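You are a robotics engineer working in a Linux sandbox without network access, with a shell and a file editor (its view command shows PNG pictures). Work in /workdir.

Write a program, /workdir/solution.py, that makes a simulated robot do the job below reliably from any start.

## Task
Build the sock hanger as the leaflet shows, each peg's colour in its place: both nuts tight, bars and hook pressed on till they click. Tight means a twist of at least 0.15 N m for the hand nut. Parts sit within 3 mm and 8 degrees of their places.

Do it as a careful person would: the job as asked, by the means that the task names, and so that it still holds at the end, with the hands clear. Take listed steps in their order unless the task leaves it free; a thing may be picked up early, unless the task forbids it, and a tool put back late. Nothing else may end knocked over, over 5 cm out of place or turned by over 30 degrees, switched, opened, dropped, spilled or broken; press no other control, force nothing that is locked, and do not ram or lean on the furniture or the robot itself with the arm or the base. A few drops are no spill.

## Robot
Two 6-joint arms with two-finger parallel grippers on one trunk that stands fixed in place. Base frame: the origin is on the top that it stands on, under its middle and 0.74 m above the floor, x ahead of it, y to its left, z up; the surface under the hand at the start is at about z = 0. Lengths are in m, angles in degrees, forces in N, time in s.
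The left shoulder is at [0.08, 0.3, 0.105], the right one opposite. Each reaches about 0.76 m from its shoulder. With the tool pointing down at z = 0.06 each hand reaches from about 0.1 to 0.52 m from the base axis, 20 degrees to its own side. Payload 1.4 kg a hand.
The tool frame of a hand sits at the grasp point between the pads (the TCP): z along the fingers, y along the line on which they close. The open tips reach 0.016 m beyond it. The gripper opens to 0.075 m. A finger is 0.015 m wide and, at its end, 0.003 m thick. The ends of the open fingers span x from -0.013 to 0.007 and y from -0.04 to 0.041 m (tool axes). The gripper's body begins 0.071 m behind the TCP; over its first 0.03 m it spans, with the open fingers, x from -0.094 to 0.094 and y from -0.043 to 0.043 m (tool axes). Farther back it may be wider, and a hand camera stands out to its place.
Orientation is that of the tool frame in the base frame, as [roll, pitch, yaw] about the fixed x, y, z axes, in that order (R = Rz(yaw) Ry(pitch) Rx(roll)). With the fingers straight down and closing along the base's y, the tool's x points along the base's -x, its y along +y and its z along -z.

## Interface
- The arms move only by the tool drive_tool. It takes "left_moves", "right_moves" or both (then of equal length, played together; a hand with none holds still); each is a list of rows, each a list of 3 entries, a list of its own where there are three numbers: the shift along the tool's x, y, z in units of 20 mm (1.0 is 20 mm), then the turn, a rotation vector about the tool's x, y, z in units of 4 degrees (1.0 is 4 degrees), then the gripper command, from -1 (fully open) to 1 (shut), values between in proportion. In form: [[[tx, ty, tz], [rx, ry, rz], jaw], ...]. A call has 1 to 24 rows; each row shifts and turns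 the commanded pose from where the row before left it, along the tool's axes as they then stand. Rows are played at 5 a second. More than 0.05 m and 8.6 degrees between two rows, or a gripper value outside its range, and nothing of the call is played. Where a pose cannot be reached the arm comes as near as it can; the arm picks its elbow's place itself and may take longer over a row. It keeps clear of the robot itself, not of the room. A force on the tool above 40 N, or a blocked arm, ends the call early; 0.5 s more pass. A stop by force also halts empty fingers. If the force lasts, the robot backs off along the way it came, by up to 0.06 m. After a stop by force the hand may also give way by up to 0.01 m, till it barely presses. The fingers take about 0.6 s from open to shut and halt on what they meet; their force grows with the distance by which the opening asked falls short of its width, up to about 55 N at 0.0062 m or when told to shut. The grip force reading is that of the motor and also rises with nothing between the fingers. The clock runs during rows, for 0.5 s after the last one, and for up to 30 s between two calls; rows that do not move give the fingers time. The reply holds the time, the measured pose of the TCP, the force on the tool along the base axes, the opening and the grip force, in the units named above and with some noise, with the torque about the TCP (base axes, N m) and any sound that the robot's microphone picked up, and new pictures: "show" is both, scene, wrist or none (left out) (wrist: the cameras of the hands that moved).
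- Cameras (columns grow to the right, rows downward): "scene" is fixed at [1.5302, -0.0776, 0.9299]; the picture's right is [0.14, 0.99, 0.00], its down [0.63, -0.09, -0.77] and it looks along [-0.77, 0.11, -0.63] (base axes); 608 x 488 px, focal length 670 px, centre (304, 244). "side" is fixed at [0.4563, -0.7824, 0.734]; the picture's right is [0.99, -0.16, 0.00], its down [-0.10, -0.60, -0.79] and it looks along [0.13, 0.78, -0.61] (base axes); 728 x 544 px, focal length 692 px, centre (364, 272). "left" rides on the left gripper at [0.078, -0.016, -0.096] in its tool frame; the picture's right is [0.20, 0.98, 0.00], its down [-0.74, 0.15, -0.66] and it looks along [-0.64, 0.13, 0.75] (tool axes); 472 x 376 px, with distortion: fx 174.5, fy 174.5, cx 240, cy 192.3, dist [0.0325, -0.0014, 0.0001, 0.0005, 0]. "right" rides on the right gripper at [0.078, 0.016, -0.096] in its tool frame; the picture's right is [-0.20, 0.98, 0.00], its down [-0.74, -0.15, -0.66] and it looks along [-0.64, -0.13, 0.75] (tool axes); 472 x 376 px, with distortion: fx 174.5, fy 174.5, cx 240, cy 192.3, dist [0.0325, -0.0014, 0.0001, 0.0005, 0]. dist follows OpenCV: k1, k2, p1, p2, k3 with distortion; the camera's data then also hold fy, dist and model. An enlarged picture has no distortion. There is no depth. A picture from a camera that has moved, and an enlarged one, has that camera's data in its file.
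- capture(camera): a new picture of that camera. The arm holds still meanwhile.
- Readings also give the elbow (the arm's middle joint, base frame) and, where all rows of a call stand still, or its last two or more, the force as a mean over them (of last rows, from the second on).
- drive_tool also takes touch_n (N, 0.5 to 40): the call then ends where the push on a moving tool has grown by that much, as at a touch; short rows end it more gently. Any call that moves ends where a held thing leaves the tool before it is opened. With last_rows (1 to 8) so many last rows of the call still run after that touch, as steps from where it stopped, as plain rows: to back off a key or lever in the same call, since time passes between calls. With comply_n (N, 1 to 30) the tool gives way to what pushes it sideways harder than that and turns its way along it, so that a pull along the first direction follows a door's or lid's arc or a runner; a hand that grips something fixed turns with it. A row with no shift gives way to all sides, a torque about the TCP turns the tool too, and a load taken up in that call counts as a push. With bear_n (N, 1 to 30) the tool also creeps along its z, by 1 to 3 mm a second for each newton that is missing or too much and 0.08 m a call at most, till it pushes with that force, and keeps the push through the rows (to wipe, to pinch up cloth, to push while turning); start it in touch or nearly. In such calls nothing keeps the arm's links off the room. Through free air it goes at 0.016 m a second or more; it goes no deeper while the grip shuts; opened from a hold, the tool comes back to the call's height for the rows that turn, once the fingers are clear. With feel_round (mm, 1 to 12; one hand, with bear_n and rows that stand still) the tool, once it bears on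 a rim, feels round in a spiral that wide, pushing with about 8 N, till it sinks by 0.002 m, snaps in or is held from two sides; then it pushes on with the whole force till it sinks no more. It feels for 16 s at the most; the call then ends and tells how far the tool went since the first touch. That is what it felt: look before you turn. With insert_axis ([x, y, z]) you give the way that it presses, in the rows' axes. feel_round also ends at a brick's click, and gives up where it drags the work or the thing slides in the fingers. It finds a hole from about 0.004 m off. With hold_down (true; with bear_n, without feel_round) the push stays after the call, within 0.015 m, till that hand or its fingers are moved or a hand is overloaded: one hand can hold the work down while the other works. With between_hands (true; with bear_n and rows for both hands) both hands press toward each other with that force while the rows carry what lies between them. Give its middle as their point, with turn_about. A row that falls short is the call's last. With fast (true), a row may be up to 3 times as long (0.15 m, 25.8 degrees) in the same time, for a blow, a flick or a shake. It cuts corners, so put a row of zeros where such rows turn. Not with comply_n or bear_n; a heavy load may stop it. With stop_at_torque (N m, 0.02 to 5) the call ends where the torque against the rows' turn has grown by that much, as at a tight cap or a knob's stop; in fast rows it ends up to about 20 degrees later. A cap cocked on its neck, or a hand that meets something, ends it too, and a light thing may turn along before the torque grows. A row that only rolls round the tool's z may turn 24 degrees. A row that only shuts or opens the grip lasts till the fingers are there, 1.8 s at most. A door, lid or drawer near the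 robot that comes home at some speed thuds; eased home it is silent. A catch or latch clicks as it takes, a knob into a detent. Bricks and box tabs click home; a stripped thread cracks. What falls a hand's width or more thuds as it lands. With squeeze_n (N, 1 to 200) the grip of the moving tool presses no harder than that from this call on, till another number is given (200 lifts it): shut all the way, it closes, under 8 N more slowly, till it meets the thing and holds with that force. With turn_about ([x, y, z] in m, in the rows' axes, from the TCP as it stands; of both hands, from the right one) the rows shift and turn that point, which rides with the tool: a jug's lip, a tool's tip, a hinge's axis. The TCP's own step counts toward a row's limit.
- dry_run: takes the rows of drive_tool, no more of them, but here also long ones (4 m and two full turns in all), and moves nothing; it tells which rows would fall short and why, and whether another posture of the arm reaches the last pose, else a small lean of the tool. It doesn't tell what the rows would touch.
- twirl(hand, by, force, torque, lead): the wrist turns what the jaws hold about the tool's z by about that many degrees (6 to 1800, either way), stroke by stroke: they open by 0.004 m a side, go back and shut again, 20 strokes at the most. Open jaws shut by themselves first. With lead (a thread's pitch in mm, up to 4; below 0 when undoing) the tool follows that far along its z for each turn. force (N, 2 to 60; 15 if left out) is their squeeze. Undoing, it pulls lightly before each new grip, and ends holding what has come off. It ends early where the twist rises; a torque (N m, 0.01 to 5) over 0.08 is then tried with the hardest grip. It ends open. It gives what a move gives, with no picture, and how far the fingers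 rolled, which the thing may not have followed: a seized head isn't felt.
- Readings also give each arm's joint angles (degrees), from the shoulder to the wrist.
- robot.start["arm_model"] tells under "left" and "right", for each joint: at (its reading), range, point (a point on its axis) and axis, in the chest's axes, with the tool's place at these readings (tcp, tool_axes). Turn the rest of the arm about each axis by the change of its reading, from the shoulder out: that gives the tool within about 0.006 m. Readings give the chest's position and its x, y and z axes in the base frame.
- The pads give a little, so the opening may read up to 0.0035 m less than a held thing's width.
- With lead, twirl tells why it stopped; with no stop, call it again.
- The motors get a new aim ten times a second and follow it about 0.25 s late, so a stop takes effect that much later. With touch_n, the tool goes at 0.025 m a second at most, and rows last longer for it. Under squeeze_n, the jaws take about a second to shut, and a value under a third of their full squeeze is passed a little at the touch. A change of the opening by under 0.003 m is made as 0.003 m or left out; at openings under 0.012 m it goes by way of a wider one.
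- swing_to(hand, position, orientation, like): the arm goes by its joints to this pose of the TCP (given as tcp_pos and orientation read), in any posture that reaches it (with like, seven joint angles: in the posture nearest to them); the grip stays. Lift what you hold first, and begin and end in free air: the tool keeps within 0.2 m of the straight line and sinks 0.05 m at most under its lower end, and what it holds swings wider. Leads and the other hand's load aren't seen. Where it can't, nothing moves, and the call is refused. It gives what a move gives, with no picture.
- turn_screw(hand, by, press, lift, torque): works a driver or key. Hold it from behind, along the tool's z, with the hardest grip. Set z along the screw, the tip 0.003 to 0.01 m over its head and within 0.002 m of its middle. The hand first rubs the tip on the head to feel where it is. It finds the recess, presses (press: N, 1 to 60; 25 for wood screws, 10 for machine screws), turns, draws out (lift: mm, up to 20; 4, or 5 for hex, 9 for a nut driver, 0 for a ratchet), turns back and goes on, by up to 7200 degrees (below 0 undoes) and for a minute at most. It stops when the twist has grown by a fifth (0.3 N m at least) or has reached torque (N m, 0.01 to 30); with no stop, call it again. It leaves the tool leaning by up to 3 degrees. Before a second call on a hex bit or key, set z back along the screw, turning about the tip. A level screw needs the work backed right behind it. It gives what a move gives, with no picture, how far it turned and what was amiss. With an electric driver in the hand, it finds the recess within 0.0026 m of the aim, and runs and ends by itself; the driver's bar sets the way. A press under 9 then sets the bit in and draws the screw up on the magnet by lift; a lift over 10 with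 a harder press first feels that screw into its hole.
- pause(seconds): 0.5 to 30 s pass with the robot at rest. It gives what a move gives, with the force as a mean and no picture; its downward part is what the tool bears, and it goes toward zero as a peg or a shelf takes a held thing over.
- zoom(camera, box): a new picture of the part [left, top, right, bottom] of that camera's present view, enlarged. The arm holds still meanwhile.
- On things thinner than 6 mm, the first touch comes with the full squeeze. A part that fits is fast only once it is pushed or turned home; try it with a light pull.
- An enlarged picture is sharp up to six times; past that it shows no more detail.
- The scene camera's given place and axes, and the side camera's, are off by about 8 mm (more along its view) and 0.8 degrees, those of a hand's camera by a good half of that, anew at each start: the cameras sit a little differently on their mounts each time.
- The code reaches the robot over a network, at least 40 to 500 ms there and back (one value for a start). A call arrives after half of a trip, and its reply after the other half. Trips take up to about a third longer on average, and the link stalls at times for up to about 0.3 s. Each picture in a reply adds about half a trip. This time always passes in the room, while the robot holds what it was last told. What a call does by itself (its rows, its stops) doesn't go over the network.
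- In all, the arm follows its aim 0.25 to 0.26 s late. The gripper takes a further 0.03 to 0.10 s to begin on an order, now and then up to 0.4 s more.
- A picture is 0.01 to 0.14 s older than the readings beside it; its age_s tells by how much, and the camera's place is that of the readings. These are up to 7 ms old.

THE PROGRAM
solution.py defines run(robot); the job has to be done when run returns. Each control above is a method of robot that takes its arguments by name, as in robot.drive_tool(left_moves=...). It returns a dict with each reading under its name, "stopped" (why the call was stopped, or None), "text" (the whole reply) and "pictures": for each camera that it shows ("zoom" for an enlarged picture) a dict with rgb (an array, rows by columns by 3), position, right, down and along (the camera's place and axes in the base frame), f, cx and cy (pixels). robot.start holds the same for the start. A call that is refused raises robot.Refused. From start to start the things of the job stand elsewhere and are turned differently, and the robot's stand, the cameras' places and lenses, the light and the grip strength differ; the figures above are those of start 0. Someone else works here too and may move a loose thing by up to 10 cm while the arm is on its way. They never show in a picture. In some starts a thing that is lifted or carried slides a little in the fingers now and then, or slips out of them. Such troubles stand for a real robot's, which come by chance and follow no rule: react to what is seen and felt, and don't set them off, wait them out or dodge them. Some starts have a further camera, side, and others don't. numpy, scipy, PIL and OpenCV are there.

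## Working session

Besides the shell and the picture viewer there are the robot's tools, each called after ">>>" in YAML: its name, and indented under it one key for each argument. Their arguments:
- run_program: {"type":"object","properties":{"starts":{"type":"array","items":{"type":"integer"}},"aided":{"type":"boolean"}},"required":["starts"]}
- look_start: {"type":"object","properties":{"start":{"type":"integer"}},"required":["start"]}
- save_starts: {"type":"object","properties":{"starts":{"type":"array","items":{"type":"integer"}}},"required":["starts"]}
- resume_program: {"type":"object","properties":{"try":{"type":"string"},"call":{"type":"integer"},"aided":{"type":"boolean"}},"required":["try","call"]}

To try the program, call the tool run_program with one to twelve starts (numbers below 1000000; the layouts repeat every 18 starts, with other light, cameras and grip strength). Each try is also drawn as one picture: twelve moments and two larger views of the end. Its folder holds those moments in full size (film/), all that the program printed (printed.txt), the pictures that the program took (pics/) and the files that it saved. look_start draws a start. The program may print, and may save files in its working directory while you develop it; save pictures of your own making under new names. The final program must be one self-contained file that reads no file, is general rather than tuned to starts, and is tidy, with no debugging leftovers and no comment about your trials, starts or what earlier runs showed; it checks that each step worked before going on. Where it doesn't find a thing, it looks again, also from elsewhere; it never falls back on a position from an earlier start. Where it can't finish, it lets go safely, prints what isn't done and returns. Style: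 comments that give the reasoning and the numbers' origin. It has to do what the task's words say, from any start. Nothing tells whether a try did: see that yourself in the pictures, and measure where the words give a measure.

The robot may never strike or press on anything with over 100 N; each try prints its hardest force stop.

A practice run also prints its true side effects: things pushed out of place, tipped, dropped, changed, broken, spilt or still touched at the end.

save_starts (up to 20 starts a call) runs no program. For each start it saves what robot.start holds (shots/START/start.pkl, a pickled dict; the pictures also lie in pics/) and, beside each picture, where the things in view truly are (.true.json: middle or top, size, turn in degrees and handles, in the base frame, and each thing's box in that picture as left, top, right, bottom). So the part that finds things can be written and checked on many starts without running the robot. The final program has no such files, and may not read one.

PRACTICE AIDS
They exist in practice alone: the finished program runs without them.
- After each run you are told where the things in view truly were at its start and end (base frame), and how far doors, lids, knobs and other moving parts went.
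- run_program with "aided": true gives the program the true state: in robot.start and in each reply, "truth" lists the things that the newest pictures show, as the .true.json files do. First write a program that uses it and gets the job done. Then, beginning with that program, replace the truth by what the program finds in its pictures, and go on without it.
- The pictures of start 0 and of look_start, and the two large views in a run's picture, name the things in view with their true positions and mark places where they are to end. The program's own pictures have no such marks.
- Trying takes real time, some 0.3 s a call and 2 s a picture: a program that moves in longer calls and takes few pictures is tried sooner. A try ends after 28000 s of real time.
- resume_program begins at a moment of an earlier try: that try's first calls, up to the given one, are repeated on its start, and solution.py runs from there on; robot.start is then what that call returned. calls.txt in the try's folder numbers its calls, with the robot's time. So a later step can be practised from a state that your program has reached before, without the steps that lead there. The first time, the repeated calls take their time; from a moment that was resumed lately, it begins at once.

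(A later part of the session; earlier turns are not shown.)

```bash
cd /workdir; cat src/80_handling.py
```

```text
# ---------------------------------------------------------------- taking and placing

def opening_for(width):
    return max(width + 14 * MM, 0.02)


class Hold:
    """A way to hold a part, in the part's frame: the tool's pose once the jaws are shut (T), while they are
    open (reach) and, unless it comes from above, before it goes in (hover); and the part's width there."""

    def __init__(self, T, width, cost=0.0, reach=None, hover=None):
        self.T, self.width, self.cost, self.hover = T, width, cost, hover
        self.reach, self.opening = T if reach is None else reach, opening_for(width)


def fingertip(point, heading, tilt):
    """The tool's pose that has the fingers' lowest corner at this point (mm)."""
    return pose(pointing(heading * DEG, tilt * DEG), point * MM) @ shift(-6 * MM, 0, -TIP * MM)


def grasp(point, heading, tilt):
    """Steep fingers cover more of a part when their corner lies back a little, flat ones when it lies ahead."""
    return fingertip(point + rot_z(heading * DEG)[:, 0] * 0.2 * (tilt - 45), heading, tilt)


def places(x, y, z, turns=(0, 180)):
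    return [pose(rot_z(turn * DEG), np.array([x, y, z]) * MM) for turn in turns]


def holds(point, width, headings, cost=0.0, askew=(0,), tilts=range(11, 72, 3)):
    """Holds at a point of a part. Coming a little askew adds to the reach; the jaws then turn the part."""
    return [Hold(grasp(point, h, t), width * MM, cost + 0.03 * abs(t - 35) + 0.15 * abs(a), grasp(point, h + a, t))
            for h in headings for a in askew for t in tilts]


def leaflet_holds():
    """Holds on the board's top edge, with the fingers slanting along it. The hand's camera then hangs only
    3 mm behind the board, so the hand comes rolled away from it and straightens as it goes down.
    Where the arm is too short for a wide approach, a narrower one will do."""
    out = []
    for tilt, x, (roll, height) in itertools.product(range(38, 76, 3), range(-40, 71, 10), ((25, 55), (15, 40))):
        T = pose(pointing(0, tilt * DEG), np.array([x, -BOARD / 2, LEAFLET_SLOPE - 12]) * MM)
        hover = shift(z=height * MM) @ T @ pose(rot_y(-10 * DEG) @ rot_z(-roll * DEG))
        cost = 0.02 * abs(x) + 0.02 * abs(tilt - 56) + 0.2 * max(0, x - 40)  # held far off its middle, it may swing
        out.append(Hold(LEAFLET_BOARD @ T, BOARD * MM, cost + 2 * (roll < 25), hover=LEAFLET_BOARD @ hover))
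        out[-1].opening = 0.045
    return out


def bar_holds():
    """Beside the hub, so that the fingers stay clear of the spine, or by an eye where the arm is too short
    for that. With flat fingers on an eye, the hand's camera looks along the bar and can't see the hub."""
    out = []
    for side, (y, width, askew) in itertools.product((-1, 1), ((26, 12.9, 6), (37, 12.9, 6), (48, 12.9, 6), (85, 19.7, 18))):
        for tilts, cost in ((range(11, 51, 3), y / 60), (range(53, 72, 3), y / 60 + 1.5 * (y > BAR_EYE))):
            out += holds(np.array([0, side * y, 2]), width, [-side * 90], cost, range(-askew, askew + 1, 3), tilts)
    return out


def peg_holds():
    """The flatter the fingers, the more a pull on them bends the wrist. That can wedge a peg in its slot
    if it tips the peg across its width, where it has least play."""
    point, askew = np.array([0, 0, 2]), (0, -5, 5)
    narrow = holds(point, 13.7, (-90, 90), askew=askew)
    for hold in narrow:
        hold.cost += 0.6 * max(0.0, 121 - lean_of(hold.T) / DEG)
    return narrow + holds(point, 23.6, (0, 180), askew=askew, tilts=range(11, 81, 3))


def round_holds(floor, width, headings=range(0, 360, 10)):
    return holds(np.array([0, 0, floor]), width, headings)


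HOLDS = {'bar': bar_holds(), 'post': round_holds(22, 15), 'nut': round_holds(8, 22), 'leaflet': leaflet_holds(),
         'hook': round_holds(4, 22, [h + turn for h in (0, 180) for turn in range(-30, 31, 10)]),
         **dict.fromkeys(COLOURS, peg_holds())}
PRESS_HOLDS = {'bar': [Hold(grasp(np.array([0, 0, 5]), heading, tilt), 17 * MM, 0.12 * abs(tilt))
                       for heading in (-90, 90) for tilt in range(-12, 66, 3)], 'hook': HOLDS['hook']}

# Where a fallen part can be pinched: a point (mm), the line along which the jaws close, and the width there.
ALL_ROUND = turns(2, np.arange(0, 180, 10) * DEG)[:, :, 0]
PINCHES = {'nut': [((0, 0, 15), line, 22) for line in ALL_ROUND] + [((0, 0, 11), UP, NUT_HEIGHT)],
           'post': [((0, 0, 30), line, 15) for line in ALL_ROUND],
           'hook': [((0, 0, 12), line, 22) for line in ALL_ROUND],
           'bar': [((0, y, 7), line, width) for y in (-85, -48, -26, 26, 48, 85)
                   for line, width in (((1, 0, 0), 19.7 if abs(y) > BAR_EYE else 12.9), (UP, BEAM))],
           **dict.fromkeys(COLOURS, [((0, 0, z), line, width)
                                     for z, thick, wide in ((10, 13.7, 23.6), (-13, 10.3, 17.3), (-42, 10.3, 13))
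                                     for line, width in (((1, 0, 0), thick), ((0, 1, 0), wide))])}


def fallen_holds(part, askew=(0,), tilts=range(-42, 67, 3)):
    """Holds from above on a part that lies anyhow, with the fingertips 2 mm off the ground."""
    up, out = part.world()[2, :3], []
    for (point, line, width), side in itertools.product(PINCHES[part.name], (-1, 1)):
        point, line = np.array(point) * MM, side * np.array(line)
        top, slant = unit(up - (up @ line) * line), abs(up @ line)
        tips = cube((0, 0, TIP * MM), (6 * MM, opening_for(width * MM) / 2, 0))
        for tilt in tilts if slant < 0.4 else ():
            T = pose(np.c_[np.cross(line, top), line, top] @ pointing(0, tilt * DEG), point) @ shift(z=(6 - TIP) * MM)
            T[:3, 3] += top * max(0.0, part.shape.lowest(up) + 2 * MM - (apply(T, tips) @ up).min())
            cost = 6 * slant + 0.02 * abs(tilt - 15) + 30 * np.linalg.norm(point - part.shape.middle)
            for turn in askew:
                reach = pose(rot_exp(top * turn * DEG), point) @ shift(*-point) @ T
                out.append(Hold(T, width * MM, cost + 0.15 * abs(turn), reach))
                out[-1].opening += 0.035 * math.tan(abs(turn) * DEG)  # or a finger would come down on the part
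    return out


NUT_OPENING = 0.034
APPROACH = 15 * MM
PROUD = {'bar': 7, 'nut': 10, 'hook': 9}  # mm; how far above its place a part may sit before it is driven home
FAIR_COST = dict.fromkeys(COLOURS, 12)  # a dearer way is compared with ways that change the grip


class Push:
    """An arm that pushes what it grips straight down, at a point, and turns it back if it sits askew."""

    SINKING = 8 * MM  # the foam tray mostly gives way by this much at about 3 N, and then is firm

    def __init__(self, arm, point, askew):
        self.arm, self.start, self.point = arm, shift(*point), apply(inv(arm.hand.T), point)
        self.tool, self.force, self.snapped = pose(rot_z(-askew)) @ inv(self.start) @ arm.hand.T, 0.0, False
        self.most = arm.strength(arm.q, self.point)

    def sunk(self):
        return self.start[2, 3] - apply(self.arm.hand.T, self.point)[2]

    def to(self, force, rock=(0, 0, 0)):
        """Pushes with this force (N), leaning by a rotation vector, and listens for the click."""
        arm = self.arm
        sinking = np.clip(self.sunk(), 0, 2 * self.SINKING) if self.force > 3 < force else min(force / 4, 1) * self.SINKING
        self.force = min(force, self.most)
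        arm.bear(self.force * UP, self.point)
        reply = arm.nudge(shift(z=-sinking) @ self.start @ pose(rot_exp(rock)) @ self.tool, free=False)
        self.snapped |= 'snap' in reply.get('heard', '')
        say('  push', arm.side, round(self.force, 1), (apply(arm.hand.T, self.point) - self.start[:3, 3]) @ KIT[:3, :3] * 1e3, rot_log((arm.hand.T @ inv(self.tool))[:3, :3]) @ KIT[:3, :3] / DEG, arm.force, (arm.aim - arm.q) / DEG if arm.aim is not None else None)
        if reply['stopped']:
            self.most = max(15, 0.93 * self.force)

    def home(self, fast):
        """The least twist on a push fit makes it bind, so the hand rocks round as the force grows."""
        for step in range(28):
            if not self.snapped and not fast:
                self.to(min(7 + 3 * step, 11 + step), rot_z(2.4 * step)[:, 0] * 2 * DEG)
        while self.force > 4:
            self.to(max(4, self.force - 8))


class Station:
    """A pose of a part on a base frame, where it can be taken or left. It goes in straight down,
    first meets the base `entry` above that pose, and is let go `drop` above it."""

    def __init__(self, base, goal, entry=0.0, drop=0.0, cost=0.0, part=None):
        self.base, self.goal, self.entry, self.drop, self.cost, self.part = base, goal, entry, drop, cost, part
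        self.rise = entry - drop + APPROACH

    def world(self):
        return self.base.world() @ shift(z=self.drop) @ self.goal

    def sweep(self, tool, count):
        """Poses through which the tool goes on from here before it lets go."""
        return []


class Pivot(Station):
    """No wrist turns far enough to turn a bar over. So the bar is held by an eye and stood on its other end, right
    side up, at a pitch. Then the hand swings down till its fingers have a slope, and the bar turns in the eased grip."""

    PINCH = shift(z=10 * MM)  # where the pads bear, in the tool's frame

    def __init__(self, spot, pitch, slope, turn=0):
        self.spot, self.pitch, self.slope, self.foot = spot, pitch, slope, spot.goal @ shift(y=-BAR_END * MM)
        goal = self.foot @ pose(rot_x(pitch * DEG)) @ pose(rot_z(turn * DEG), (0, BAR_END * MM, 0))
        super().__init__(spot.base, goal, cost=spot.cost + 4)

    def sweep(self, tool, count):
        """The arc widens, so that the bar's foot is dragged along and can't jam. It ends with the tips 6 mm off the ground."""
        foot, parts = self.base.world() @ self.foot, np.linspace(0, 1, count)
        T = inv(foot) @ tool @ self.PINCH
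        arc = turns(0, parts * (4.6 * DEG - math.atan2(T[2, 3], T[1, 3]))) @ T[:3, 3] * (1 + 0.06 * parts[:, None])
        rots = turns(0, parts * (self.slope * DEG - math.atan2(-T[2, 2], -T[1, 2]))) @ T[:3, :3]
        return foot @ poses(rots, arc) @ inv(self.PINCH)


def slid(load, shift_mm, turn_deg):
    """Covariance of a load's pose in the hand: it can slide and turn along the pads, but hardly across them."""
    rot = load.T[:3, :3].T
    rates = np.block([[rot, rot @ np.cross(np.eye(3), load.T[:3, 3]).T], [np.zeros((3, 3)), rot]])
    return rates @ spread((shift_mm, 0.5, shift_mm), (1, turn_deg, 1)) @ rates.T


def upright(part):
    return lean_of(part.world()) < 35 * DEG


def station_of(part):
    """A peg hangs deep in its slot, and whatever is up on the spine may sit on a stud."""
    if part.name in COLOURS and upright(part):
        deep = PEG_LENGTH - 7
    else:
        deep = 15 * (part.world()[2, 3] > 0.08 or part.name == 'leaflet')
    return Station(part.parent, part.T, deep * MM, part=part)


class Handling(Finder):
    def __init__(self, robot):
        super().__init__(robot)
        self.ends, self.fast = {}, set()  # where each part belongs, and which ones have been driven home
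        self.leaflet_home = None  # where the leaflet belongs, while it is away
        self.mishaps = []  # poses of the tool at which the righting of a part went wrong

    # --- planning

    def strain(self, arm, tools):
        """A cost for working at the first of some poses and passing the others, in batches. It grows near
        a joint's stop, and as the elbow straightens: under some 27 degrees the arm scatters and quivers."""
        joints = arm.joints(tools)
        margins = np.maximum(arm.kin.margin(joints), 1e-9)
        margin = np.minimum(margins[..., 0], margins.min(-1) + 4 * DEG)
        cost = (6 * DEG / margin) ** 2 + (38 * DEG / crook(joints).min(-1)) ** 4
        # Low over the bare table, the hand's camera has little to go by unless it faces the tray.
        tool = inv(self.tray.T) @ tools[..., 0, :, :]
        aside, facing = tool[..., 1, 3], tool[..., 1, :3] @ arm.told_mount[:3, 2]
        cost += (np.abs(aside) > 0.15) * (tool[..., 2, 3] < 0.05) * np.clip(4 * (np.sign(aside) * facing + 0.7), 0, 2)
        possible = margins > 1e-9
        for point in arm.extremes:
            possible &= tools[..., 2, :3] @ point + tools[..., 2, 3] > 0
        return np.where(possible.all(-1), cost, np.inf)

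    def room_for(self, part, T):
        """The gap between a part, if it were at T, and the other loose things."""
        return min(thing.shape.gap(apply(inv(thing.world()) @ T, SKINS[part.name])).min()
                   for thing in self.things if thing not in (part, self.tray))

    def full_strain(self, arm, station, hold, moved=()):
        """The same for one hold at one station, with a cost for coming near things."""
        T = station.world()
        tool = T @ (hold.reach if station.part else hold.T)
        hover = arm.hover(tool) if hold.hover is None else T @ hold.hover
        tools = np.array([tool, hover, shift(z=station.rise) @ tool, *station.sweep(tool, 7)])
        cost = self.strain(arm, tools)
        if cost == math.inf or (station.part and station.part.shape.gap(apply(hold.T, arm.skin(hold.width + 4 * MM))).min() < MM):
            return math.inf
        if station.part and not np.allclose(hold.reach, hold.T) and self.room_for(station.part, tool @ inv(hold.T)) < 8 * MM:
            return math.inf  # as the jaws turn the part, it would sweep a neighbour away
        ignore = ([station.part] if station.part else list(moved)) + self.other(arm).bodies()
        gaps = self.gaps(arm, arm.joints(tools), hold.opening, ignore, reach=0.015).min(0)
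        if gaps.min() <= 0 or self.gaps(arm, arm.joints(tools[:1]), hold.width, ignore, reach=MM).min() <= 0:
            return math.inf
        cost += 5 * sum(np.linalg.norm(pose_step(mishap, tool) / np.repeat((0.03, 30 * DEG), 3)) < 1 for mishap in self.mishaps)
        # The hand's body and camera, far from the TCP, stray more than the fingers do.
        return cost + max(4 * MM / gaps.min(), 7 * MM / gaps[:len(arm.palm_skin)].min()) ** 2

    def plan(self, parts, ends, holds, relays=(), arms=None):
        """The cheapest way to bring one of the parts to one of the ends, with up to two changes of grip at
        the relays. Returns its cost and its first leg: arm, start, hold and end. Gaps take long to work out,
        so this is done only along the way that looks best so far."""
        stations = [station_of(part) for part in parts] + ends + list(relays)
        kinds = np.repeat([0, 1, 2], [len(parts), len(ends), len(relays)])
        grips = list(itertools.product(arms or self.arms, holds))
        Ts = np.array([station.world() for station in stations])[:, None]
        tools = np.where(kinds[:, None, None, None], Ts @ [hold.T for hold in holds], Ts @ [hold.reach for hold in holds])
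        cost = np.hstack([self.strain(arm, tools[:, :, None]) + 0.1 for arm in arms or self.arms]).astype(np.float32)
        # A peg that is held by its legs goes into nothing, and a bar can pivot only in fingers that come from beyond its end.
< truncated lines 268-454 >
...(arm, T)
        tip, axis = shift(z=-PEG_LENGTH * MM), arm.load.T[1, :3]
        leans = np.array([0, -1, 1, -2, 2, -3, 3, -4, 4, -5, 5, -6, 6])
        tools = np.array([self.carrying(arm, T @ tip @ pose(rot_exp(axis * lean * DEG)) @ inv(tip)) for lean in leans])
        return tools[np.argmin(self.strain(arm, tools[:, None]) + (leans / (1.5 + abs(axis[0]))) ** 2)]

    def enter(self, arm, end):
        """Lowers the load a little way into its place. Each move scatters by about as much as the
        parts have play, so it may take some tries. The arm is so soft that a miss does no harm,
        and a look shows by how much it missed."""
        part, base, aside, mark = arm.load, end.base, np.zeros(2), np.zeros(2)
        tip = -PEG_LENGTH * MM * UP * (part.name in COLOURS)
        mouth = apply(base.world() @ end.goal, 0.5 * end.entry * UP)
        shallow = end.entry - end.drop < 0.01
        deep = 6 * MM if shallow else 3.5 * MM  # a part that is let go less far in can tip off

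        def over(height):
            """The load keeps the lean that it needs at 7 mm and above."""
            T = self.eased(arm, base.world() @ shift(*aside + mark, end.entry + max(height, 7 * MM)) @ end.goal)
            return shift(*base.world()[:3, 2] * min(height - 7 * MM, 0)) @ T

        def stands():
            return apply(inv(base.world()) @ part.world(), tip) - apply(end.goal, tip) - end.entry * UP

        def peck(cameras):
            """Where the load is seen to get. The joints trail by about as much as it is to go in, so the aim is
            lowered till the hand has come down, and again if the load is seen to stick near the mouth."""
            for depth in (7, 10, 12, 15) if shallow else (7, 11, 15):
                arm.nudge(over(-depth * MM), free=False)
                if stands()[2] < -3.5 * MM or depth == 15:
                    say('  read', stands() * 1e3)
                    fit = self.watch(arm, base, mouth, cameras=cameras, pressed=True)
                    seen = stands()
                    say('  peck', depth, 'seen', seen * 1e3, pose_step(base.world() @ end.goal, part.world())[3:] / DEG, 'base', pose_step(fit.priors[-1], fit.free[-1].T) * MMD)
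                    fit.undo()
                    if not -deep < seen[2] < -0.7 * MM:
                        break
            return seen

        self.travel(arm, over(APPROACH))
        try:
            self.keep(self.watch(arm, base, mouth, 2.5, cameras=1 + (part.name == 'bar')))  # the hand's camera sees a bar end on
        except Trouble:
            if not isinstance(end, Pivot):  # a bar that hangs steeply shows badly, but its foot needs no exact place
                raise
        if end.entry == 0:
            return arm.slide(over(-MM), 0.3, free=False)
        for attempt in range(18):
            # A view can be off by 2 mm, so later tries use all cameras, and their mark spirals outward.
            cameras, mark = 1 + (attempt > 0), 0.65 * MM * math.sqrt(max(attempt - 2, 0)) * rot_z(2.4 * attempt)[:2, 0]
            arm.nudge(over(7 * MM))
            if attempt % 4 == 1 or attempt == 0 or part.name in COLOURS:
                self.keep(self.watch(arm, base, mouth, cameras=cameras))
            say('  over', stands() * 1e3, 'aside', aside * 1e3, 'roll', round(rot_log(self.spine.T[:3, :3])[0] / DEG, 1), 'crook', round(crook(arm.q) / DEG))
            seen = peck(cameras)
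            if seen[2] < 0.5 * MM - deep:
                break
            aside -= np.clip(seen[:2] - mark, -3 * MM, 3 * MM) * max(0.6 - 0.1 * attempt, 0.3)
        else:
            raise Trouble(f'the {part} did not go in')
        if not shallow:
            T = self.carrying(arm, end.world())
            arm.slide(T if arm.kin.margin(arm.joints(T)) > 0 else self.eased(arm, end.world()), 0.3, free=False)
        say('  down', pose_step(base.world() @ end.goal, part.world()) * MMD, arm.force)

    def leave(self, arm, end):
        """Sets the load in its place, lets it go and looks at it."""
        part = arm.load
        self.enter(arm, end)
        self.detach(arm, end.base)
        part.T = end.goal.copy()
        if isinstance(end, Pivot):
            arm.set_jaws(0, 7)
            arm.follow(arm.joints(end.sweep(arm.hand.T, 40)), 0.35, free=False)
            part.T = end.spot.goal @ shift(y=0.01)
        self.back_off(arm, opening_for(arm.held + 2 * MM))
        self.check(arm, part)

    def back_off(self, arm, opening):
        """Opens and rises; drawing back too, unless the hand's camera would then catch on something."""
        arm.bear()
        arm.set_jaws(max(opening, arm.width))
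        ways = [arm.hover(arm.hand.T, back * MM) for back in (8, 3, -2, -7)]
        gaps = [self.gaps(arm, arm.line(arm.hand.T, T)[1:], arm.width, reach=6 * MM).min() for T in ways]
        with contextlib.suppress(Trouble):
            arm.slide(ways[np.argmax(np.array(gaps) - 0.3 * MM * np.arange(len(ways)))])

    def check(self, arm, part):
        """Looks whether a part that was just let go sits about where it is thought to."""
        loose = [self.spine] if self.spine in part.chain() else []
        part.cov = spread((1, 1, 4), 1.5) if loose else standing(1.5, 2) if lean_of(part.T) < DEG else spread(2, 4)
        self.spine.cov = spine_doubt(part)
        fit = self.look(arm, cube(apply(part.world(), part.shape.middle), 0.06), [part] + loose, part)
        say(part.name, pose_step(fit.priors[-1 - len(loose)], part.T) * MMD, 'spine', pose_step(shift(z=.088), self.spine.T) * MMD)
        if not self.keep(fit, part):
            raise Trouble(f'the {part} is not where it was left')

    def sits(self, part, end):
        """Whether a part is at an end: nuts and push fits stay up on their mates till they are driven home."""
        miss = pose_step(end.base.world() @ end.goal, part.world())
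        if part.name == 'nut':
            miss[3:] = lean_of(inv(end.base.world()) @ part.world()), 0, 0
        slack = 3 * MM if end.entry else 8 * MM  # the task allows 3 mm and 8 degrees; on the mat it matters less
        level = -4 * MM < miss[2] < PROUD.get(part.name, 3) * MM
        return level and np.hypot(*miss[:2]) < slack and np.linalg.norm(miss[3:]) < 8 * DEG

    # --- mishaps

    def lower(self, arm):
        """Lowers whatever the hand still holds till it touches, so that it can be let go. The joints' friction
        can pass for a touch, so a stop counts only where something is known to be near."""
        with contextlib.suppress(Trouble):
            for _ in range(8 if arm.load else 0):
                T = arm.load.world()
                arm.slide(shift(z=-T[2, 3] - arm.load.shape.lowest(T[2, :3])) @ arm.hand.T, 0.3, free=False, touch_n=6)
                if self.gaps(arm, arm.joints()[None], arm.width, load=arm.load).min() < 6 * MM:
                    break
        if arm.load is not None:
            self.detach(arm, ROOM)

    def unload(self, arm, start=None):
        """Draws the load clear of things and leaves it where it can be taken anew, if need be just as it
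        hangs or as it lay before. Returns whether it was then seen there."""
        part = arm.load
        back = [Station(start.base, start.goal)] if start and start.entry == 0 else []
        try:
            for _ in range(5):
                if self.gaps(arm, arm.joints()[None], arm.width, load=part).min() < 6 * MM:
                    arm.slide(arm.raised(arm.hand.T, 0.015), 0.3)
            level = [station for station in back if lean_of(station.goal) < DEG]
            self.leave(arm, self.easiest(arm, level + self.relays(part.name)))
            return True
        except Trouble as trouble:
            trouble.report()
            say('TROUBLE2', trouble)
        for in_hand in (part.T, arm.taken):  # the views may have misjudged how it lies in the hand
            with contextlib.suppress(Trouble):
                if arm.load is not None:
                    part.T = in_hand
                    rots = [(inv(self.tray.T) @ thing.world())[:3, :3] for thing in [part] + back]
                    spot = self.easiest(arm, back + [spot for rot in rots for spot in self.spots(part.name, rot)])
                    self.travel(arm, self.carrying(arm, shift(z=APPROACH) @ spot.world()))
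                    break
        self.lower(arm)
        self.back_off(arm, opening_for(arm.held + 0.01))
        return False

    def relocate(self, part):
        """Finds a part anew; it may be in its place, or part of the way in."""
        heights = np.arange(PROUD.get(part.name, 1)) * MM
        seats = [(end.base, shift(z=height) @ end.goal) for end in self.ends[part] for height in heights]
        self.refind(part, seats + [(part.parent, part.T)])

    def bring(self, parts, ends):
        """Brings one of the parts to one of the ends, whatever goes wrong on the way, and returns it."""
        begun = []
        for _ in range(24):
            for part, end in itertools.product(parts, ends):
                if self.sits(part, end):
                    part.T, part.parent, self.ends[part] = inv(end.base.world()) @ part.world(), end.base, ends
                    return part
            way = self.way(begun, ends) or self.way([part for part in parts if part not in begun], ends)
            if not way:
                raise Trouble(f'neither arm can take the {parts[0]} to its place')
            arm, start, hold, end = way
            part = start.part
            begun, self.ends[part] = [part], ends
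            try:
                self.rest(self.other(arm))
                self.take(arm, start, hold)
                self.leave(arm, end)
                if hold not in HOLDS[part.name] or (end in ends and not self.sits(part, end)):
                    self.relocate(part)  # it may have toppled either way
            except Trouble as trouble:
                trouble.report()
                say('TROUBLE', trouble)
                hold.cost += 2  # so that the same mishap isn't met again and again
                if hold not in HOLDS[part.name]:
                    self.mishaps.append(start.world() @ hold.reach if arm.load is None else end.world() @ hold.T)
                if arm.load is None:
                    self.back_off(arm, hold.opening)
                    self.relocate(part)
                elif not self.unload(arm, start):
                    self.relocate(part)
        raise Trouble(f'the {parts[0]} did not get to its place')

    def restore(self, part):
        """Makes sure that a part which was brought to its place is still there."""
        self.relocate(part)
        self.bring([part], self.ends[part])

    # --- pressing

    def press_hold(self, arm, part, urge):
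        """A hold in which the arm is at ease and, the more so the greater the urge, strong."""
        def merit(hold):
            strain = self.full_strain(arm, Station(part.parent, part.T, -APPROACH, part=part), hold)
            if strain == math.inf:
                return -strain
            return urge * arm.strength(arm.joints(part.world() @ hold.T), inv(hold.T)[:3, 3]) - strain - hold.cost

        best, hold = best_of([(merit(hold), hold) for hold in PRESS_HOLDS[part.name]])
        if best == -math.inf:
            raise Trouble(f'the {arm.side} arm can\'t get at the {part} to press it')
        say('press', arm.side, part.name, tilt(hold.T)[:2], round(best, 1), arm.strength(arm.joints(part.world() @ hold.T), inv(hold.T)[:3, 3]), round(crook(arm.joints(part.world() @ hold.T)) / DEG))
        return hold

    def press(self, team, urge):
        """Each arm of a team pushes its part home till it snaps; meanwhile the other one bears down
        a little as a counterweight."""
        pushes, holds = {}, {arm: self.press_hold(arm, part, urge) for arm, part in team.items()}
        for arm in self.arms:
            if arm not in team:
                self.rest(arm)
        try:
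            for arm, part in team.items():
                self.grip(arm, part, holds[arm])
                pushes[part] = Push(arm, apply(part.world(), 0.005 * UP), wrap(yaw_of(part.T), math.pi))
            for force in (1.5, 4):  # both arms sink the tray together, by steps
                for push in pushes.values():
                    push.to(force)
            for part, push in pushes.items():
                push.home(part in self.fast)
            for force in (1.5, 0):
                for push in pushes.values():
                    push.to(force)
        finally:
            self.fast |= {part for part, push in pushes.items() if push.snapped}
            for arm in team:
                arm.bear()
                arm.set_jaws(holds[arm].opening)
            for arm in team:
                self.back_off(arm, holds[arm].opening)

    # --- turning

    def stroke(self, arm, nut, stud):
        """The longest clockwise stroke round a nut, as tool poses about the foot of its stud.
        The wrist can't stand upright this far out, so the slanting hand has to swing round the stud."""
        headings = math.degrees(math.atan2(*(stud - arm.kin.base)[1::-1])) + np.arange(90, -91, -3)
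        best = []
        for tilt in range(45, 66, 4):
            tools = np.array([grasp(np.array([0, 0, PLATE + 11]), heading, tilt) for heading in headings])
            joints = arm.joints(shift(*stud) @ tools)
            free = (arm.kin.margin(joints) > 5 * DEG) & (crook(joints) > 42 * DEG)  # a straighter arm scatters in height
            if free.any():
                gaps = self.gaps(arm, joints[free], NUT_OPENING, [nut] + self.other(arm).bodies(), reach=0.012)
                free[free] = gaps.min(1) > 4 * MM
            for run in np.split(np.arange(len(tools)), np.nonzero(np.diff(free))[0] + 1):
                if free[run[0]] and len(run) > len(best) + 1:
                    best = tools[run]
        return best

    def turn(self, arm, tools, squeeze, pace, **options):
        """One stroke: grips, turns, opens and swings back. Returns how far it turned, and whether the twist stopped it."""
        arm.settle(tools[0], 2 * MM, 4)
        arm.set_jaws(0, squeeze)
        if abs(arm.width - 0.0205) > 2.5 * MM:  # its head is 22 mm wide, and the pads give
            arm.set_jaws(NUT_OPENING)
            raise Trouble('the jaws did not close on the nut')
        start = arm.hand.T
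        arm.bear(1.2 * UP)  # else the scatter in height could lift the light hanger off its cradle
        reply = arm.follow(arm.joints(tools @ inv(tools[0]) @ start), pace, free=False, **options)
        turned = -yaw_of(arm.hand.T @ inv(start))
        say('  turn', squeeze, round(turned / DEG), arm.width, reply['stopped'], [k for k in reply if k.startswith('stop')])
        arm.bear()
        arm.set_jaws(NUT_OPENING)
        arm.follow(arm.joints(tools[:max(2, round(turned / (3 * DEG)) + 1)][::-1]), 1.25)
        return turned, 'the torque grew' in str(reply['stopped'])
```

```bash
cd /workdir; cat src/85_job.py
```

```text
# ---------------------------------------------------------------- the job

def stations(base, goals, entry=0, drops=(0,)):
    """Ends for a part. Letting it go higher up (mm), to slide down the rest, is a last resort."""
    return [Station(base, goal, entry * MM, drop * MM, drop / 7) for goal in goals for drop in drops]


ANY_TURN = range(0, 360, 20)


class Job(Handling):
    # --- the leaflet

    def fit_leaflet(self, cameras, doubt):
        self.leaflet.cov = doubt
        region = cube(apply(self.leaflet.world(), self.leaflet.shape.middle), (0.23, 0.23, 0.16))
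        fit = self.fit([(camera, region) for camera in cameras], [self.leaflet], self.things, 2)
        say('leaflet', pose_step(KIT, self.leaflet.world()) * MMD)
        return fit

    def see_leaflet(self, arm, doubt):
        """The hand's camera is so near the board that its view may not fit; then the fixed ones have to do."""
        return any(self.keep(self.fit_leaflet(cameras, doubt), self.leaflet, 0.55)
                   for cameras in (self.fixed + [arm.camera], self.fixed))

    def check_leaflet_held(self, arm):
        """The board is too thin for the jaws' reading to tell, and it may slide in them. The views can't
        tell that from an error of the arm, so the arm isn't calibrated by them."""
        for doubt in (slid(self.leaflet, 6, 5) + spread(3, 1), spread(20, 8)):
            fit = self.fit_leaflet(self.fixed, doubt)
            T = self.leaflet.world()
            fit.undo()
            if fit.agrees() and fit.shows(self.leaflet, 0.55) and T[2, 3] > 0.008:
                self.leaflet.T = inv(arm.hand.T) @ T
                return
        raise Trouble('the leaflet is not seen in the hand')

    def carry_leaflet(self, arm, hold, goal):
        """It is carried slowly and nearly upright, as it hangs from the grip by a long lever."""
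        leaflet, start = self.leaflet, self.leaflet.T
        arm.slide(start @ hold.reach)
        arm.settle(start @ hold.reach, tries=2)
        arm.set_jaws(0, 200)
        self.attach(arm, leaflet, hold)
        arm.bear(-2.75 * UP, apply(leaflet.T, (0, -0.085, 0.08)))  # its weight, at its centre of mass
        arm.slide(self.carrying(arm, shift(z=0.03) @ start), 0.3, free=False)
        self.check_leaflet_held(arm)
        self.travel(arm, shift(z=0.06) @ goal @ hold.T, pace=0.45, room=0.025, lean=18 * DEG)
        with contextlib.suppress(Trouble):  # if the arm hides it here, it is best set down as it was last seen to hang
            self.check_leaflet_held(arm)
        arm.slide(self.carrying(arm, shift(z=0.02) @ goal), 0.3)
        arm.slide(self.carrying(arm, shift(z=-0.006) @ goal), 0.2, free=False)
        arm.bear()
        arm.nudge(arm.hand.T, free=False)  # so that the hand doesn't sink on as it opens
        self.detach(arm, ROOM)
        leaflet.T = goal.copy()

    def shift_leaflet(self, arm, hold, goal):
        """Whatever happens, the hand leaves along the board, as any other way would push it off its place."""
        self.travel(arm, self.leaflet.T @ hold.hover, hold.opening)
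        if not self.see_leaflet(arm, standing(5, 1)):
            raise Trouble('the leaflet is not where it was')
        if self.leaflet_home is None:
            self.leaflet_home = self.leaflet.T
        try:
            self.carry_leaflet(arm, hold, goal)
        finally:
            self.lower(arm)
            self.leaflet.T = pose(rot_z(yaw_of(self.leaflet.T)), self.leaflet.T[:3, 3] * (1, 1, 0))
            arm.set_jaws(hold.opening)
            arm.slide(arm.hand.T @ inv(hold.T) @ hold.hover)
        if not self.see_leaflet(arm, standing(6, 2)):
            raise Trouble('the leaflet is not where it was left')

    def refind_leaflet(self):
        last, steps = self.leaflet.world(), self.random.standard_normal((60, 3)) * np.linspace(0, 1, 60)[:, None]
        guesses = poses(turns(2, yaw_of(last) + 15 * DEG * steps[:, 2]), (last[:3, 3] + 0.06 * steps) * (1, 1, 0))
        self.things.remove(self.leaflet)
        if self.find_leaflet(self.fixed, 0.55, guesses):
            return True
        self.things.append(self.leaflet)
        return False

    def parking(self):
        """Places on the table's corner beside the left arm, with the leaflet's centre of mass 5 cm inside the edges."""
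        return [pose(rot_z(turn * DEG), apply(self.arms[0].base(), (x, y, 0)) * (1, 1, 0)) @ shift(y=0.085)
                for turn, x, y in ((11, 0.152, 0.568), (15, 0.15, 0.575))]

    def move_leaflet(self, goals):
        """Brings it to one of the goals, the first if it can be; the limits are well inside the task's 5 cm and 30 degrees."""
        arm = self.arms[0]
        ends, relays = ([Station(ROOM, T, 0.045, cost=2 * rank) for rank, T in enumerate(Ts)] for Ts in (goals, self.parking()))
        self.rest(self.other(arm))
        for _ in range(6):
            way = self.plan([self.leaflet], ends, HOLDS['leaflet'], arms=[arm])
            if len(way) == 1:
                way = self.plan([self.leaflet], ends, HOLDS['leaflet'], relays, [arm])
            if len(way) == 1:
                break
            *_, hold, end = way
            try:
                self.shift_leaflet(arm, hold, end.goal)
            except Trouble as trouble:
                trouble.report()
                say('TROUBLE', trouble)
                hold.cost += 2
                if not self.refind_leaflet():
                    continue
            miss = pose_step(end.goal, self.leaflet.T)
            if end in ends and np.linalg.norm(miss[:2]) < 0.02 and abs(miss[5]) < 6 * DEG:
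                return
        raise Trouble('the leaflet could not be moved')

    # --- the steps

    def read_leaflet(self):
        cameras = self.fixed
        for attempt in range(3):
            if attempt:
                cameras = self.look_across()
                self.see_leaflet(self.arms[0], standing(10, 3))
            self.colours = next(filter(None, map(self.read_colours, cameras)), None)
            if self.colours:
                return
        raise Trouble('the leaflet can\'t be read')

    def park_leaflet(self):
        """The leaflet stands between the right arm and the tray, so it waits beside the left arm."""
        self.move_leaflet(self.parking())

    def return_leaflet(self):
        """If it stood very askew, at the end of the arm's reach, it is set back a little straighter."""
        straighter = pose(rot_z(-0.5 * yaw_of(inv(self.tray.T) @ self.leaflet_home)))
        self.move_leaflet([self.leaflet_home, self.leaflet_home @ shift(y=-0.09) @ straighter @ shift(y=0.09)])
        self.leaflet_home = None

    def set_out_nuts(self):
        """Once the bars are on, they keep the hands from most of the mat beside the spine. So the nuts are laid
        ready in the open, where the leaflet stood, and far enough apart for a hand to pass between them."""
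        nuts, table = self.named('nut', self.tray), inv(self.tray.T) @ self.leaflet_home
        for x in (110, 20):
            nuts.remove(self.bring(nuts, stations(self.tray, table @ places(x, -20, 0, ANY_TURN))))

    def put_bars(self):
        """Two looks at the tray calibrate the right arm first. Then the bars go on from the far end."""
        clues = []
        for x in (-0.02, 0.2):
            clues += self.hand_clues(self.arms[1:], apply(self.tray.T, (x, 0, 0.05)), 0.13, clues)
        self.bars = [self.bring(self.named('bar', self.tray), stations(self.spine, places(x, 0, 0), TENON_HEIGHT, [3]))
                     for x in (-TENONS[1], -TENONS[0], TENONS[0], TENONS[1])]

    def press_home(self, team):
        """Presses till each part has clicked, each time in a stronger hold, and looks at them."""
        for attempt in range(4):
            try:
                self.press(team, 0.5 * (1 + attempt))
                self.refit_tray()
                for arm, part in team.items():
                    part.T[2, 3] = self.ends[part][0].goal[2, 3] if part in self.fast else part.T[2, 3]
                    part.T[:3, :3] = rot_z(round(yaw_of(part.T) / math.pi) * math.pi)
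                    self.check(arm, part)
            except Trouble as trouble:
                trouble.report()
                say('TROUBLE', trouble)
                for part in set(team.values()) - self.fast:
                    self.restore(part)
            if self.fast.issuperset(team.values()):
                return
        raise Trouble('no click was heard')

    def press_bars(self):
        """The spine would tip in its cradle if an outer bar were pressed alone."""
        left, right = self.arms
        for team in ({right: self.bars[3], left: self.bars[0]}, {right: self.bars[2]}, {right: self.bars[1]}):
            self.press_home(team)

    def put_post(self):
        self.bring(self.named('post', self.tray), stations(self.spine, places(0, 0, 0), STUD_HEIGHT, [1]))

    def tighten(self, nut):
        """Runs a nut down in a light grip, counting the turns, and then twists it in a hard one till the
        wrist feels twice the twist that is asked for. The pads hold about 0.01 N m for each newton."""
        def stud():
            return shift(*apply(self.spine.world(), (math.copysign(STUD * MM, nut.T[0, 3]), 0, 0)))

        stroke, arm = max(((self.stroke(arm, nut, stud()[:3, 3]), arm) for arm in self.arms), key=lambda pair: len(pair[0]))
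        if len(stroke) < 8:
            raise Trouble('neither arm can turn the nut')
        to_go, stops, squeeze = (nut.T[2, 3] / MM - PLATE - 0.3) * 2 * math.pi, [], 40  # the pitch is 1 mm
        self.rest(self.other(arm))
        self.travel(arm, arm.hover(stud() @ stroke[0]), NUT_OPENING)
        try:
            for count in range(int(10 * 360 / (3 * len(stroke)))):
                if count % 5 == 0 or stops:
                    nut.cov, self.spine.cov = spread((0.3, 0.3, 1), 0.3), spine_doubt()
                    self.keep(self.look(arm, cube(nut.world()[:3, 3], 0.06), [nut, self.spine]))
                    say('nut', nut.T[:3, 3] * 1e3, round(to_go / DEG))
                if to_go > 0:
                    turned, _ = self.turn(arm, stud() @ stroke, 15, 1.25)
                else:
                    turned, stopped = self.turn(arm, stud() @ stroke, squeeze, 0.8, stop_at_torque=0.3)
                    stops.append(stopped)
                    squeeze += 5 * (to_go < -200 * DEG and not stopped)
                    if stops[-2:] == [True, True] or sum(stops) == 3:  # a single stop could be the joints' friction
                        self.fast.add(nut)
                        return
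                to_go -= turned
                nut.T[2, 3] = max(PLATE * MM, nut.T[2, 3] - turned / (2 * math.pi) * MM)
        finally:
            self.back_off(arm, NUT_OPENING)
            self.refit_tray()

    def put_nut(self, side):
        ends = stations(self.spine, places(side * STUD, 0, PLATE, ANY_TURN), STUD_HEIGHT - PLATE, [10])
        nut = self.bring(self.named('nut', self.tray), ends)
        for _ in range(3):
            try:
                self.tighten(nut)
            except Trouble as trouble:
                trouble.report()
                say('TROUBLE', trouble)
                self.restore(nut)
            if nut in self.fast:
                return
        raise Trouble('the nut did not get tight')

    def put_pegs(self, group):
        """A peg hangs in its eye by its head, so it can be let go a few millimetres above its place."""
        for x, y in EYES[group]:
            base, goals = self.spine, places(x, 0, 0)
            if y:
                base = min(self.bars, key=lambda bar: abs(bar.T[0, 3] - x * MM))
                goals = places(0, y * np.sign(base.T[0, 0]), BEAM)
            self.bring(self.named(self.colours[group], self.tray), stations(base, goals, PEG_LENGTH, (4, 11, 18, 25)))

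    def put_hook(self):
        ends = stations(self.spine, places(0, 0, COLUMN_TOP, [0]), POST_TOP - COLUMN_TOP, [5])
        self.press_home({self.arms[0]: self.bring(self.named('hook', self.tray), ends)})

    def clear_hands(self):
        for arm in self.arms:
            self.rest(arm)

    def look_over(self):
        """With the hands clear, makes sure that each part is still in its place."""
        self.clear_hands()
        region = apply(self.spine.world(), cube((0, 0, 0.02), (0.19, 0.1, 0.08)))
        self.spine.cov = spread(0.7, (2.5, 0.2, 0.2))
        self.keep(self.fit([(camera, region) for camera in self.fixed], [self.spine], self.kit()))
        for part in self.strays([part for part in self.ends if self.spine in part.chain()], region):
            self.restore(part)
        self.clear_hands()

    def give_up(self):
        """Leaves things as tidy as they can be left; one failure doesn't keep it from the rest."""
        for arm in self.arms:
                if arm.load is not None:
                    self.unload(arm)
            if self.leaflet_home is not None:
                self.return_leaflet()
            self.clear_hands()

    def steps(self):
        """The leaflet goes back before the hook goes on, as the hook would stand in its way."""
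        return [('finding the things', self.survey),
                ('reading the leaflet', self.read_leaflet),
                ('moving the leaflet aside', self.park_leaflet),
                ('setting out the nuts', self.set_out_nuts),
                ('setting the bars on the spine', self.put_bars),
                ('pressing the bars home', self.press_bars),
                ('setting the post on the studs', self.put_post),
                ('the first nut', lambda: self.put_nut(1)),
                ('the second nut', lambda: self.put_nut(-1)),
                ('the outer bars\' pegs', lambda: self.put_pegs(0)),
                ('the inner bars\' pegs', lambda: self.put_pegs(1)),
                ('the spine\'s pegs', lambda: self.put_pegs(2)),
                ('looking the hanger over', self.look_over),
                ('putting the leaflet back', self.return_leaflet),
                ('the hook', self.put_hook),
                ('the last look', self.look_over)]


def run(robot):
    job = Job(robot)
    steps = job.steps()
    try:
        while steps:
            steps[0][1]()
            steps.pop(0)
        print('The hanger is built.')
    except Exception as trouble:  # whatever it is, the hands are not to be left holding something
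        print(f'Stopped, as {trouble}. Not done:', ', '.join(what for what, _ in steps))
        job.give_up()
```

```bash
cd /workdir; sed -n 266,458p src/80_handling.py
```

```text
        cost = np.hstack([self.strain(arm, tools[:, :, None]) + 0.1 for arm in arms or self.arms]).astype(np.float32)
        # A peg that is held by its legs goes into nothing, and a bar can pivot only in fingers that come from beyond its end.
        cost[np.ix_([s.entry > 0 and not s.part for s in stations], [hold.T[2, 3] < 0 for _, hold in grips])] = np.inf
        cost[np.ix_([isinstance(s, Pivot) for s in stations], [abs(hold.T[1, 3]) < 0.088 for _, hold in grips])] = np.inf
        of_station, of_grip = (np.array(costs, np.float32) for costs in ([s.cost for s in stations], [h.cost for _, h in grips]))
        sure = set()
        while len(sure) < 4000:
            to_go, legs = np.where(kinds == 1, of_station, np.inf), []
            for _ in range(3 if len(relays) else 1):
                leaving = cost + to_go[:, None]
                taking = cost + (leaving.min(0) + of_grip)
                legs.append((taking.min(1), taking.argmin(1), leaving.argmin(0)))
                to_go = np.where(kinds == 2, legs[-1][0] + of_station, np.inf)
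            total, last, at = min((leg[0][i], count, i) for count, leg in enumerate(legs) for i in range(len(parts)))
            if total == math.inf:
                break
            way = []
            for _, grip, end in legs[last::-1]:
                way += [(at, grip[at]), (end[grip[at]], grip[at])]
                at = way[-1][0]
            if sure.issuperset(way):
                arm, hold = grips[way[0][1]]
                say('plan', parts[0].name, round(total, 1), len(sure), [(grips[g][0].side, (pose_step(self.tray.T, stations[i].world())[:3] * 1e3).round().tolist(), tilt(inv(KIT) @ stations[i].world() @ grips[g][1].T)[:2], round(crook(grips[g][0].joints(shift(z=stations[i].rise) @ stations[i].world() @ (grips[g][1].reach if stations[i].part else grips[g][1].T))) / DEG)) for i, g in way])
                return total, arm, stations[way[0][0]], hold, stations[way[1][0]]
            for i, grip in set(way) - sure:
                cost[i, grip] = self.full_strain(grips[grip][0], stations[i], grips[grip][1], parts * (len(parts) == 1))
            sure.update(way)
        return (math.inf,)

    def spots(self, name, rot, cost=2.5, lift=0.0):
        """Places, free and open from above, for a part with these axes, turned every way: on the mat and,
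        a little dearer, on the bare table where the leaflet stood."""
        rest, ways = pose(rot, (lift - SHAPES[name].lowest(rot[2])) * UP), range(0, 360, 30)
        Ts = [T for x in range(-340, 341, 40) for y in range(-100, 101, 40) for T in places(x, y, MAT_TOP, ways)]
        if self.leaflet_home is not None:
            table = inv(self.tray.T) @ self.leaflet_home
            Ts += [table @ T for x in range(-150, 151, 60) for y in (-70, -130) for T in places(x, y, 0, ways)]
        ground, Ts = np.array(Ts)[:, None, :3, 3] * UP, Ts @ rest
        outline = (SKINS[name] @ Ts[:, :3, :3].transpose(0, 2, 1) + Ts[:, None, :3, 3]) * (1, 1, 0) + ground
        points, bare = np.hstack([outline + 0.02 * UP, outline + 0.072 * UP]), ground[:, 0, 2] < MAT_TOP * MM / 2
        gap = np.min([thing.shape.gap(apply(inv(thing.world()) @ self.tray.T, points)).min(1)
                      for thing in self.things if thing.parent not in (arm.hand for arm in self.arms)], 0)
        free = (gap > 0.015) & (bare | np.all(np.abs(outline[..., :2]) < MAT_MIDST, (1, 2)))
        return [Station(self.tray, T, cost=cost + 3 * dear) for T, dear in zip(Ts[free], bare[free])]

    def relays(self, name):
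        """Free places where a part can be left upright for another grip: a rack's slot, or anywhere on the mat."""
        if name not in COLOURS:
            return self.spots(name, np.eye(3))
        taken = [thing.T[:3, 3] for thing in self.things if thing.parent is self.tray and upright(thing)]
        return [Station(self.tray, seat @ turn, PEG_LENGTH * MM, 4 * MM, 6) for seat in SEATS[name] for turn in places(0, 0, 0)
                if np.linalg.norm(taken - seat[:3, 3], axis=1).min() > 0.02]

    def pivots(self, bar):
        """For each arm and some of the holds on an eye, the pivots at which the arm is most at ease."""
        pivots = [Pivot(*each) for each in itertools.product(self.spots('bar', np.eye(3)), (45, 70), (55, 90, 125))]
        best = {}
        for hold in fallen_holds(bar, tilts=(-39, 33, 48, 63)):
            if hold.T[1, 3] > 0.088:
                tools = np.array([pivot.sweep(pivot.world() @ hold.T, 3) for pivot in pivots])
                for arm in self.arms:
                    best.update(dict.fromkeys(np.argsort(self.strain(arm, tools))[:40]))
        return [Pivot(pivots[i].spot, pivots[i].pitch, pivots[i].slope, turn) for i in best for turn in (0, 180)]

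    def righting(self, part, ends):
        """A way to stand a fallen part up, perhaps after laying it where that is easier. Failing that, it is
        let go so far turned up that it topples onto its next face; or it is first fetched into the open."""
        T, holds = inv(self.tray.T) @ part.world(), fallen_holds(part)
        if not holds:
            return (math.inf,)
        lean = lean_of(T)
        if part.name == 'bar' and lean > 150 * DEG:
            way = self.plan([part], self.pivots(part), holds, self.spots('bar', rot_y(math.pi), 6, 2 * MM))
            if way[0] < 80:
                return way
        axis = unit(np.cross(T[:3, 2 if 10 * DEG < lean < 150 * DEG else 0], UP))  # a bar is to roll about its length
        ends = ends + self.relays(part.name)
        for angle, lift, cost in ((70, 13, 30), (60, 6, 40)):  # the more it is turned, the lower the hand's body hangs
            ends += self.spots(part.name, rot_exp(axis * min(angle * DEG, lean)) @ T[:3, :3], cost, lift * MM)
        lying = T[:3, :3] if abs(lean - 90 * DEG) < 12 * DEG else rot_exp(axis * (lean - 90 * DEG)) @ T[:3, :3]
        way = self.plan([part], ends, holds, self.spots(part.name, lying, 6, 2 * MM))
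        if way[0] > 80:
            holds = fallen_holds(part, range(-36, 37, 12), range(-42, 67, 6))
            way = min(way, self.plan([part], self.spots(part.name, T[:3, :3], 70, 2 * MM)[::-7], holds), key=lambda way: way[0])
        return way

    def way(self, parts, ends):
        """The next leg for one of the parts (arm, start, hold and end), or nothing if there is none."""
        standing, way = [part for part in parts if upright(part)], (math.inf,)
        if standing:
            name = standing[0].name
            way = self.plan(standing, ends, HOLDS[name])
            if way[0] > FAIR_COST.get(name, 8):
                way = self.plan(standing, ends, HOLDS[name], self.relays(name))
        for part in parts:
            if len(way) == 1 and not (part in standing and station_of(part).entry):
                way = self.righting(part, ends)
        return way[1:]

    def easiest(self, arm, stations):
        """The station at which the load, as it now is in the hand, can be left with least strain."""
        hold = Hold(inv(arm.load.T), arm.width)
        rough = self.strain(arm, np.reshape([station.world() @ hold.T for station in stations], (-1, 1, 4, 4)))
        likely = [stations[i] for i in np.argsort(rough + [station.cost for station in stations])[:100]]
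        _, station = best_of([(-math.inf, None)] + [(-self.full_strain(arm, each, hold) - each.cost, each) for each in likely])
        if station is None:
            raise Trouble(f'there is no place to leave the {arm.load}')
        return station

    # --- taking

    def attach(self, arm, part, hold):
        """The pads centre the part and square it up; along their faces it stays as it lay."""
        miss = pose_step(part.world() @ hold.reach, arm.hand.T) * (1, 0, 1, 0, 1, 0)
        part.T = arm.taken = inv(step_pose(hold.T, miss))
        part.parent, arm.load, arm.held = arm.hand, part, arm.width

    def detach(self, arm, parent):
        part, arm.load = arm.load, None
        part.T, part.parent = inv(parent.world()) @ part.world(), parent
        arm.bear()

    def carrying(self, arm, T):
        """The tool's pose that has the load at T."""
        return T @ inv(arm.load.T)

    def grip(self, arm, part, hold, hard=True):
        """The part is found again from just above it, as it may have been moved meanwhile."""
        self.travel(arm, arm.hover(part.world() @ hold.reach), hold.opening)
        region = cube((part.world() @ hold.T)[:3, 3], 0.06)
        if part.parent is self.tray:
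            free, part.cov = [part], spread((2, 2, 0.5), (0.3, 0.3, 1.5)) if lean_of(part.T) < 0.5 * DEG else spread(2, 3)
        else:  # a bar that is not yet pressed home can turn by some 3 degrees on its tenon
            free, part.cov, self.spine.cov = [part, self.spine], spread((0.3, 0.3, 0.8), (1, 1, 2)), spine_doubt()
        if not self.keep(self.look(arm, region, free, part), part):
            raise Trouble(f'the {part} is not where it was')
        T = part.world() @ hold.reach
        arm.slide(arm.raised(T, 5 * MM))
        self.keep(self.look(arm, region, attempts=2))
        arm.settle(T)
        say('  grip', (arm.hand.T - T)[:3, 3] @ KIT[:3, :3] * 1e3)
        arm.set_jaws(0, 7)  # slowly at first, or a long part that the jaws turn is flung round
        if hard:
            arm.set_jaws(0, 200)
        if not -4.2 * MM < arm.width - hold.width < 3 * MM:  # the pads give by up to 3.5 mm
            raise Trouble(f'the jaws did not close on the {part}')

    def take(self, arm, start, hold):
        """A peg can wedge in its slot and take the tray along. So it is drawn out in a grip so light that it
        can turn between the pads, and by stages; if the hand stays behind, it is let down again."""
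        part, stages = start.part, (0.018, 0.036) if start.entry > 0.03 else ()
        self.grip(arm, part, hold, hard=not stages)
        self.attach(arm, part, hold)
        T = arm.hand.T
        for height in stages:
            arm.slide(shift(z=height) @ T)
            say('  lift', height, (arm.hand.T - T)[:3, 3] @ KIT[:3, :3] * 1e3, pose_step(T, arm.hand.T)[3:] / DEG, arm.force)
            if np.linalg.norm(pose_step(T, arm.hand.T)[3:]) > 4 * DEG:
                arm.slide(T, 0.3, free=False)
                self.detach(arm, start.base)
                raise Trouble(f'the {part} sticks in its slot')
        arm.slide(shift(z=start.rise) @ T if start.entry else arm.raised(T, start.rise))
        if stages:
            arm.set_jaws(0, 200)

    # --- placing

    def watch(self, arm, base, point, doubt=1.0, cameras=1, pressed=False):
        """Finds the load in the hand, and the hand against what is to take it."""
        part, holders = arm.load, base.chain()[:-2]
        base.cov = spread(0.2, (0.1, 0.1, 0.25))
        self.spine.cov = spine_doubt(part) + pressed * spread((0, 0, 1.4), (1, 0.25, 0))
        self.tray.cov = spread((0.2, 0.2, 1.4), 0.05)
        firm, loose = spread(doubt, doubt), slid(part, 5, 9) + spread(1, 1)
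        free = [part] + (holders or [self.tray] * pressed)
        for part.cov, attempts in ((firm, 1), (loose, 2 if pressed else 4)):
            fit = self.look(arm, cube(point, 0.045), free, part, cameras, pressed, attempts)
            if not pressed and not fit.shows(part, 0.75, fit.views[0]):
                fit = fit.insist(part, [firm] + 4 * [loose])
            if fit.agrees() and fit.shows(part, 0.6):
                return fit
            fit.undo()
        raise Trouble(f'the {part} is not seen in the hand')

    def eased(self, arm, T):
        """The tool's pose that has the load at T. A peg's tip has so much play that the peg may lean
        about it, if that eases the arm."""
        if arm.load.name not in COLOURS:
            return self.carrying(arm, T)
        tip, axis = shift(z=-PEG_LENGTH * MM), arm.load.T[1, :3]
        leans = np.array([0, -1, 1, -2, 2, -3, 3, -4, 4, -5, 5, -6, 6])
        tools = np.array([self.carrying(arm, T @ tip @ pose(rot_exp(axis * lean * DEG)) @ inv(tip)) for lean in leans])
        return tools[np.argmin(self.strain(arm, tools[:, None]) + (leans / (1.5 + abs(axis[0]))) ** 2)]
```

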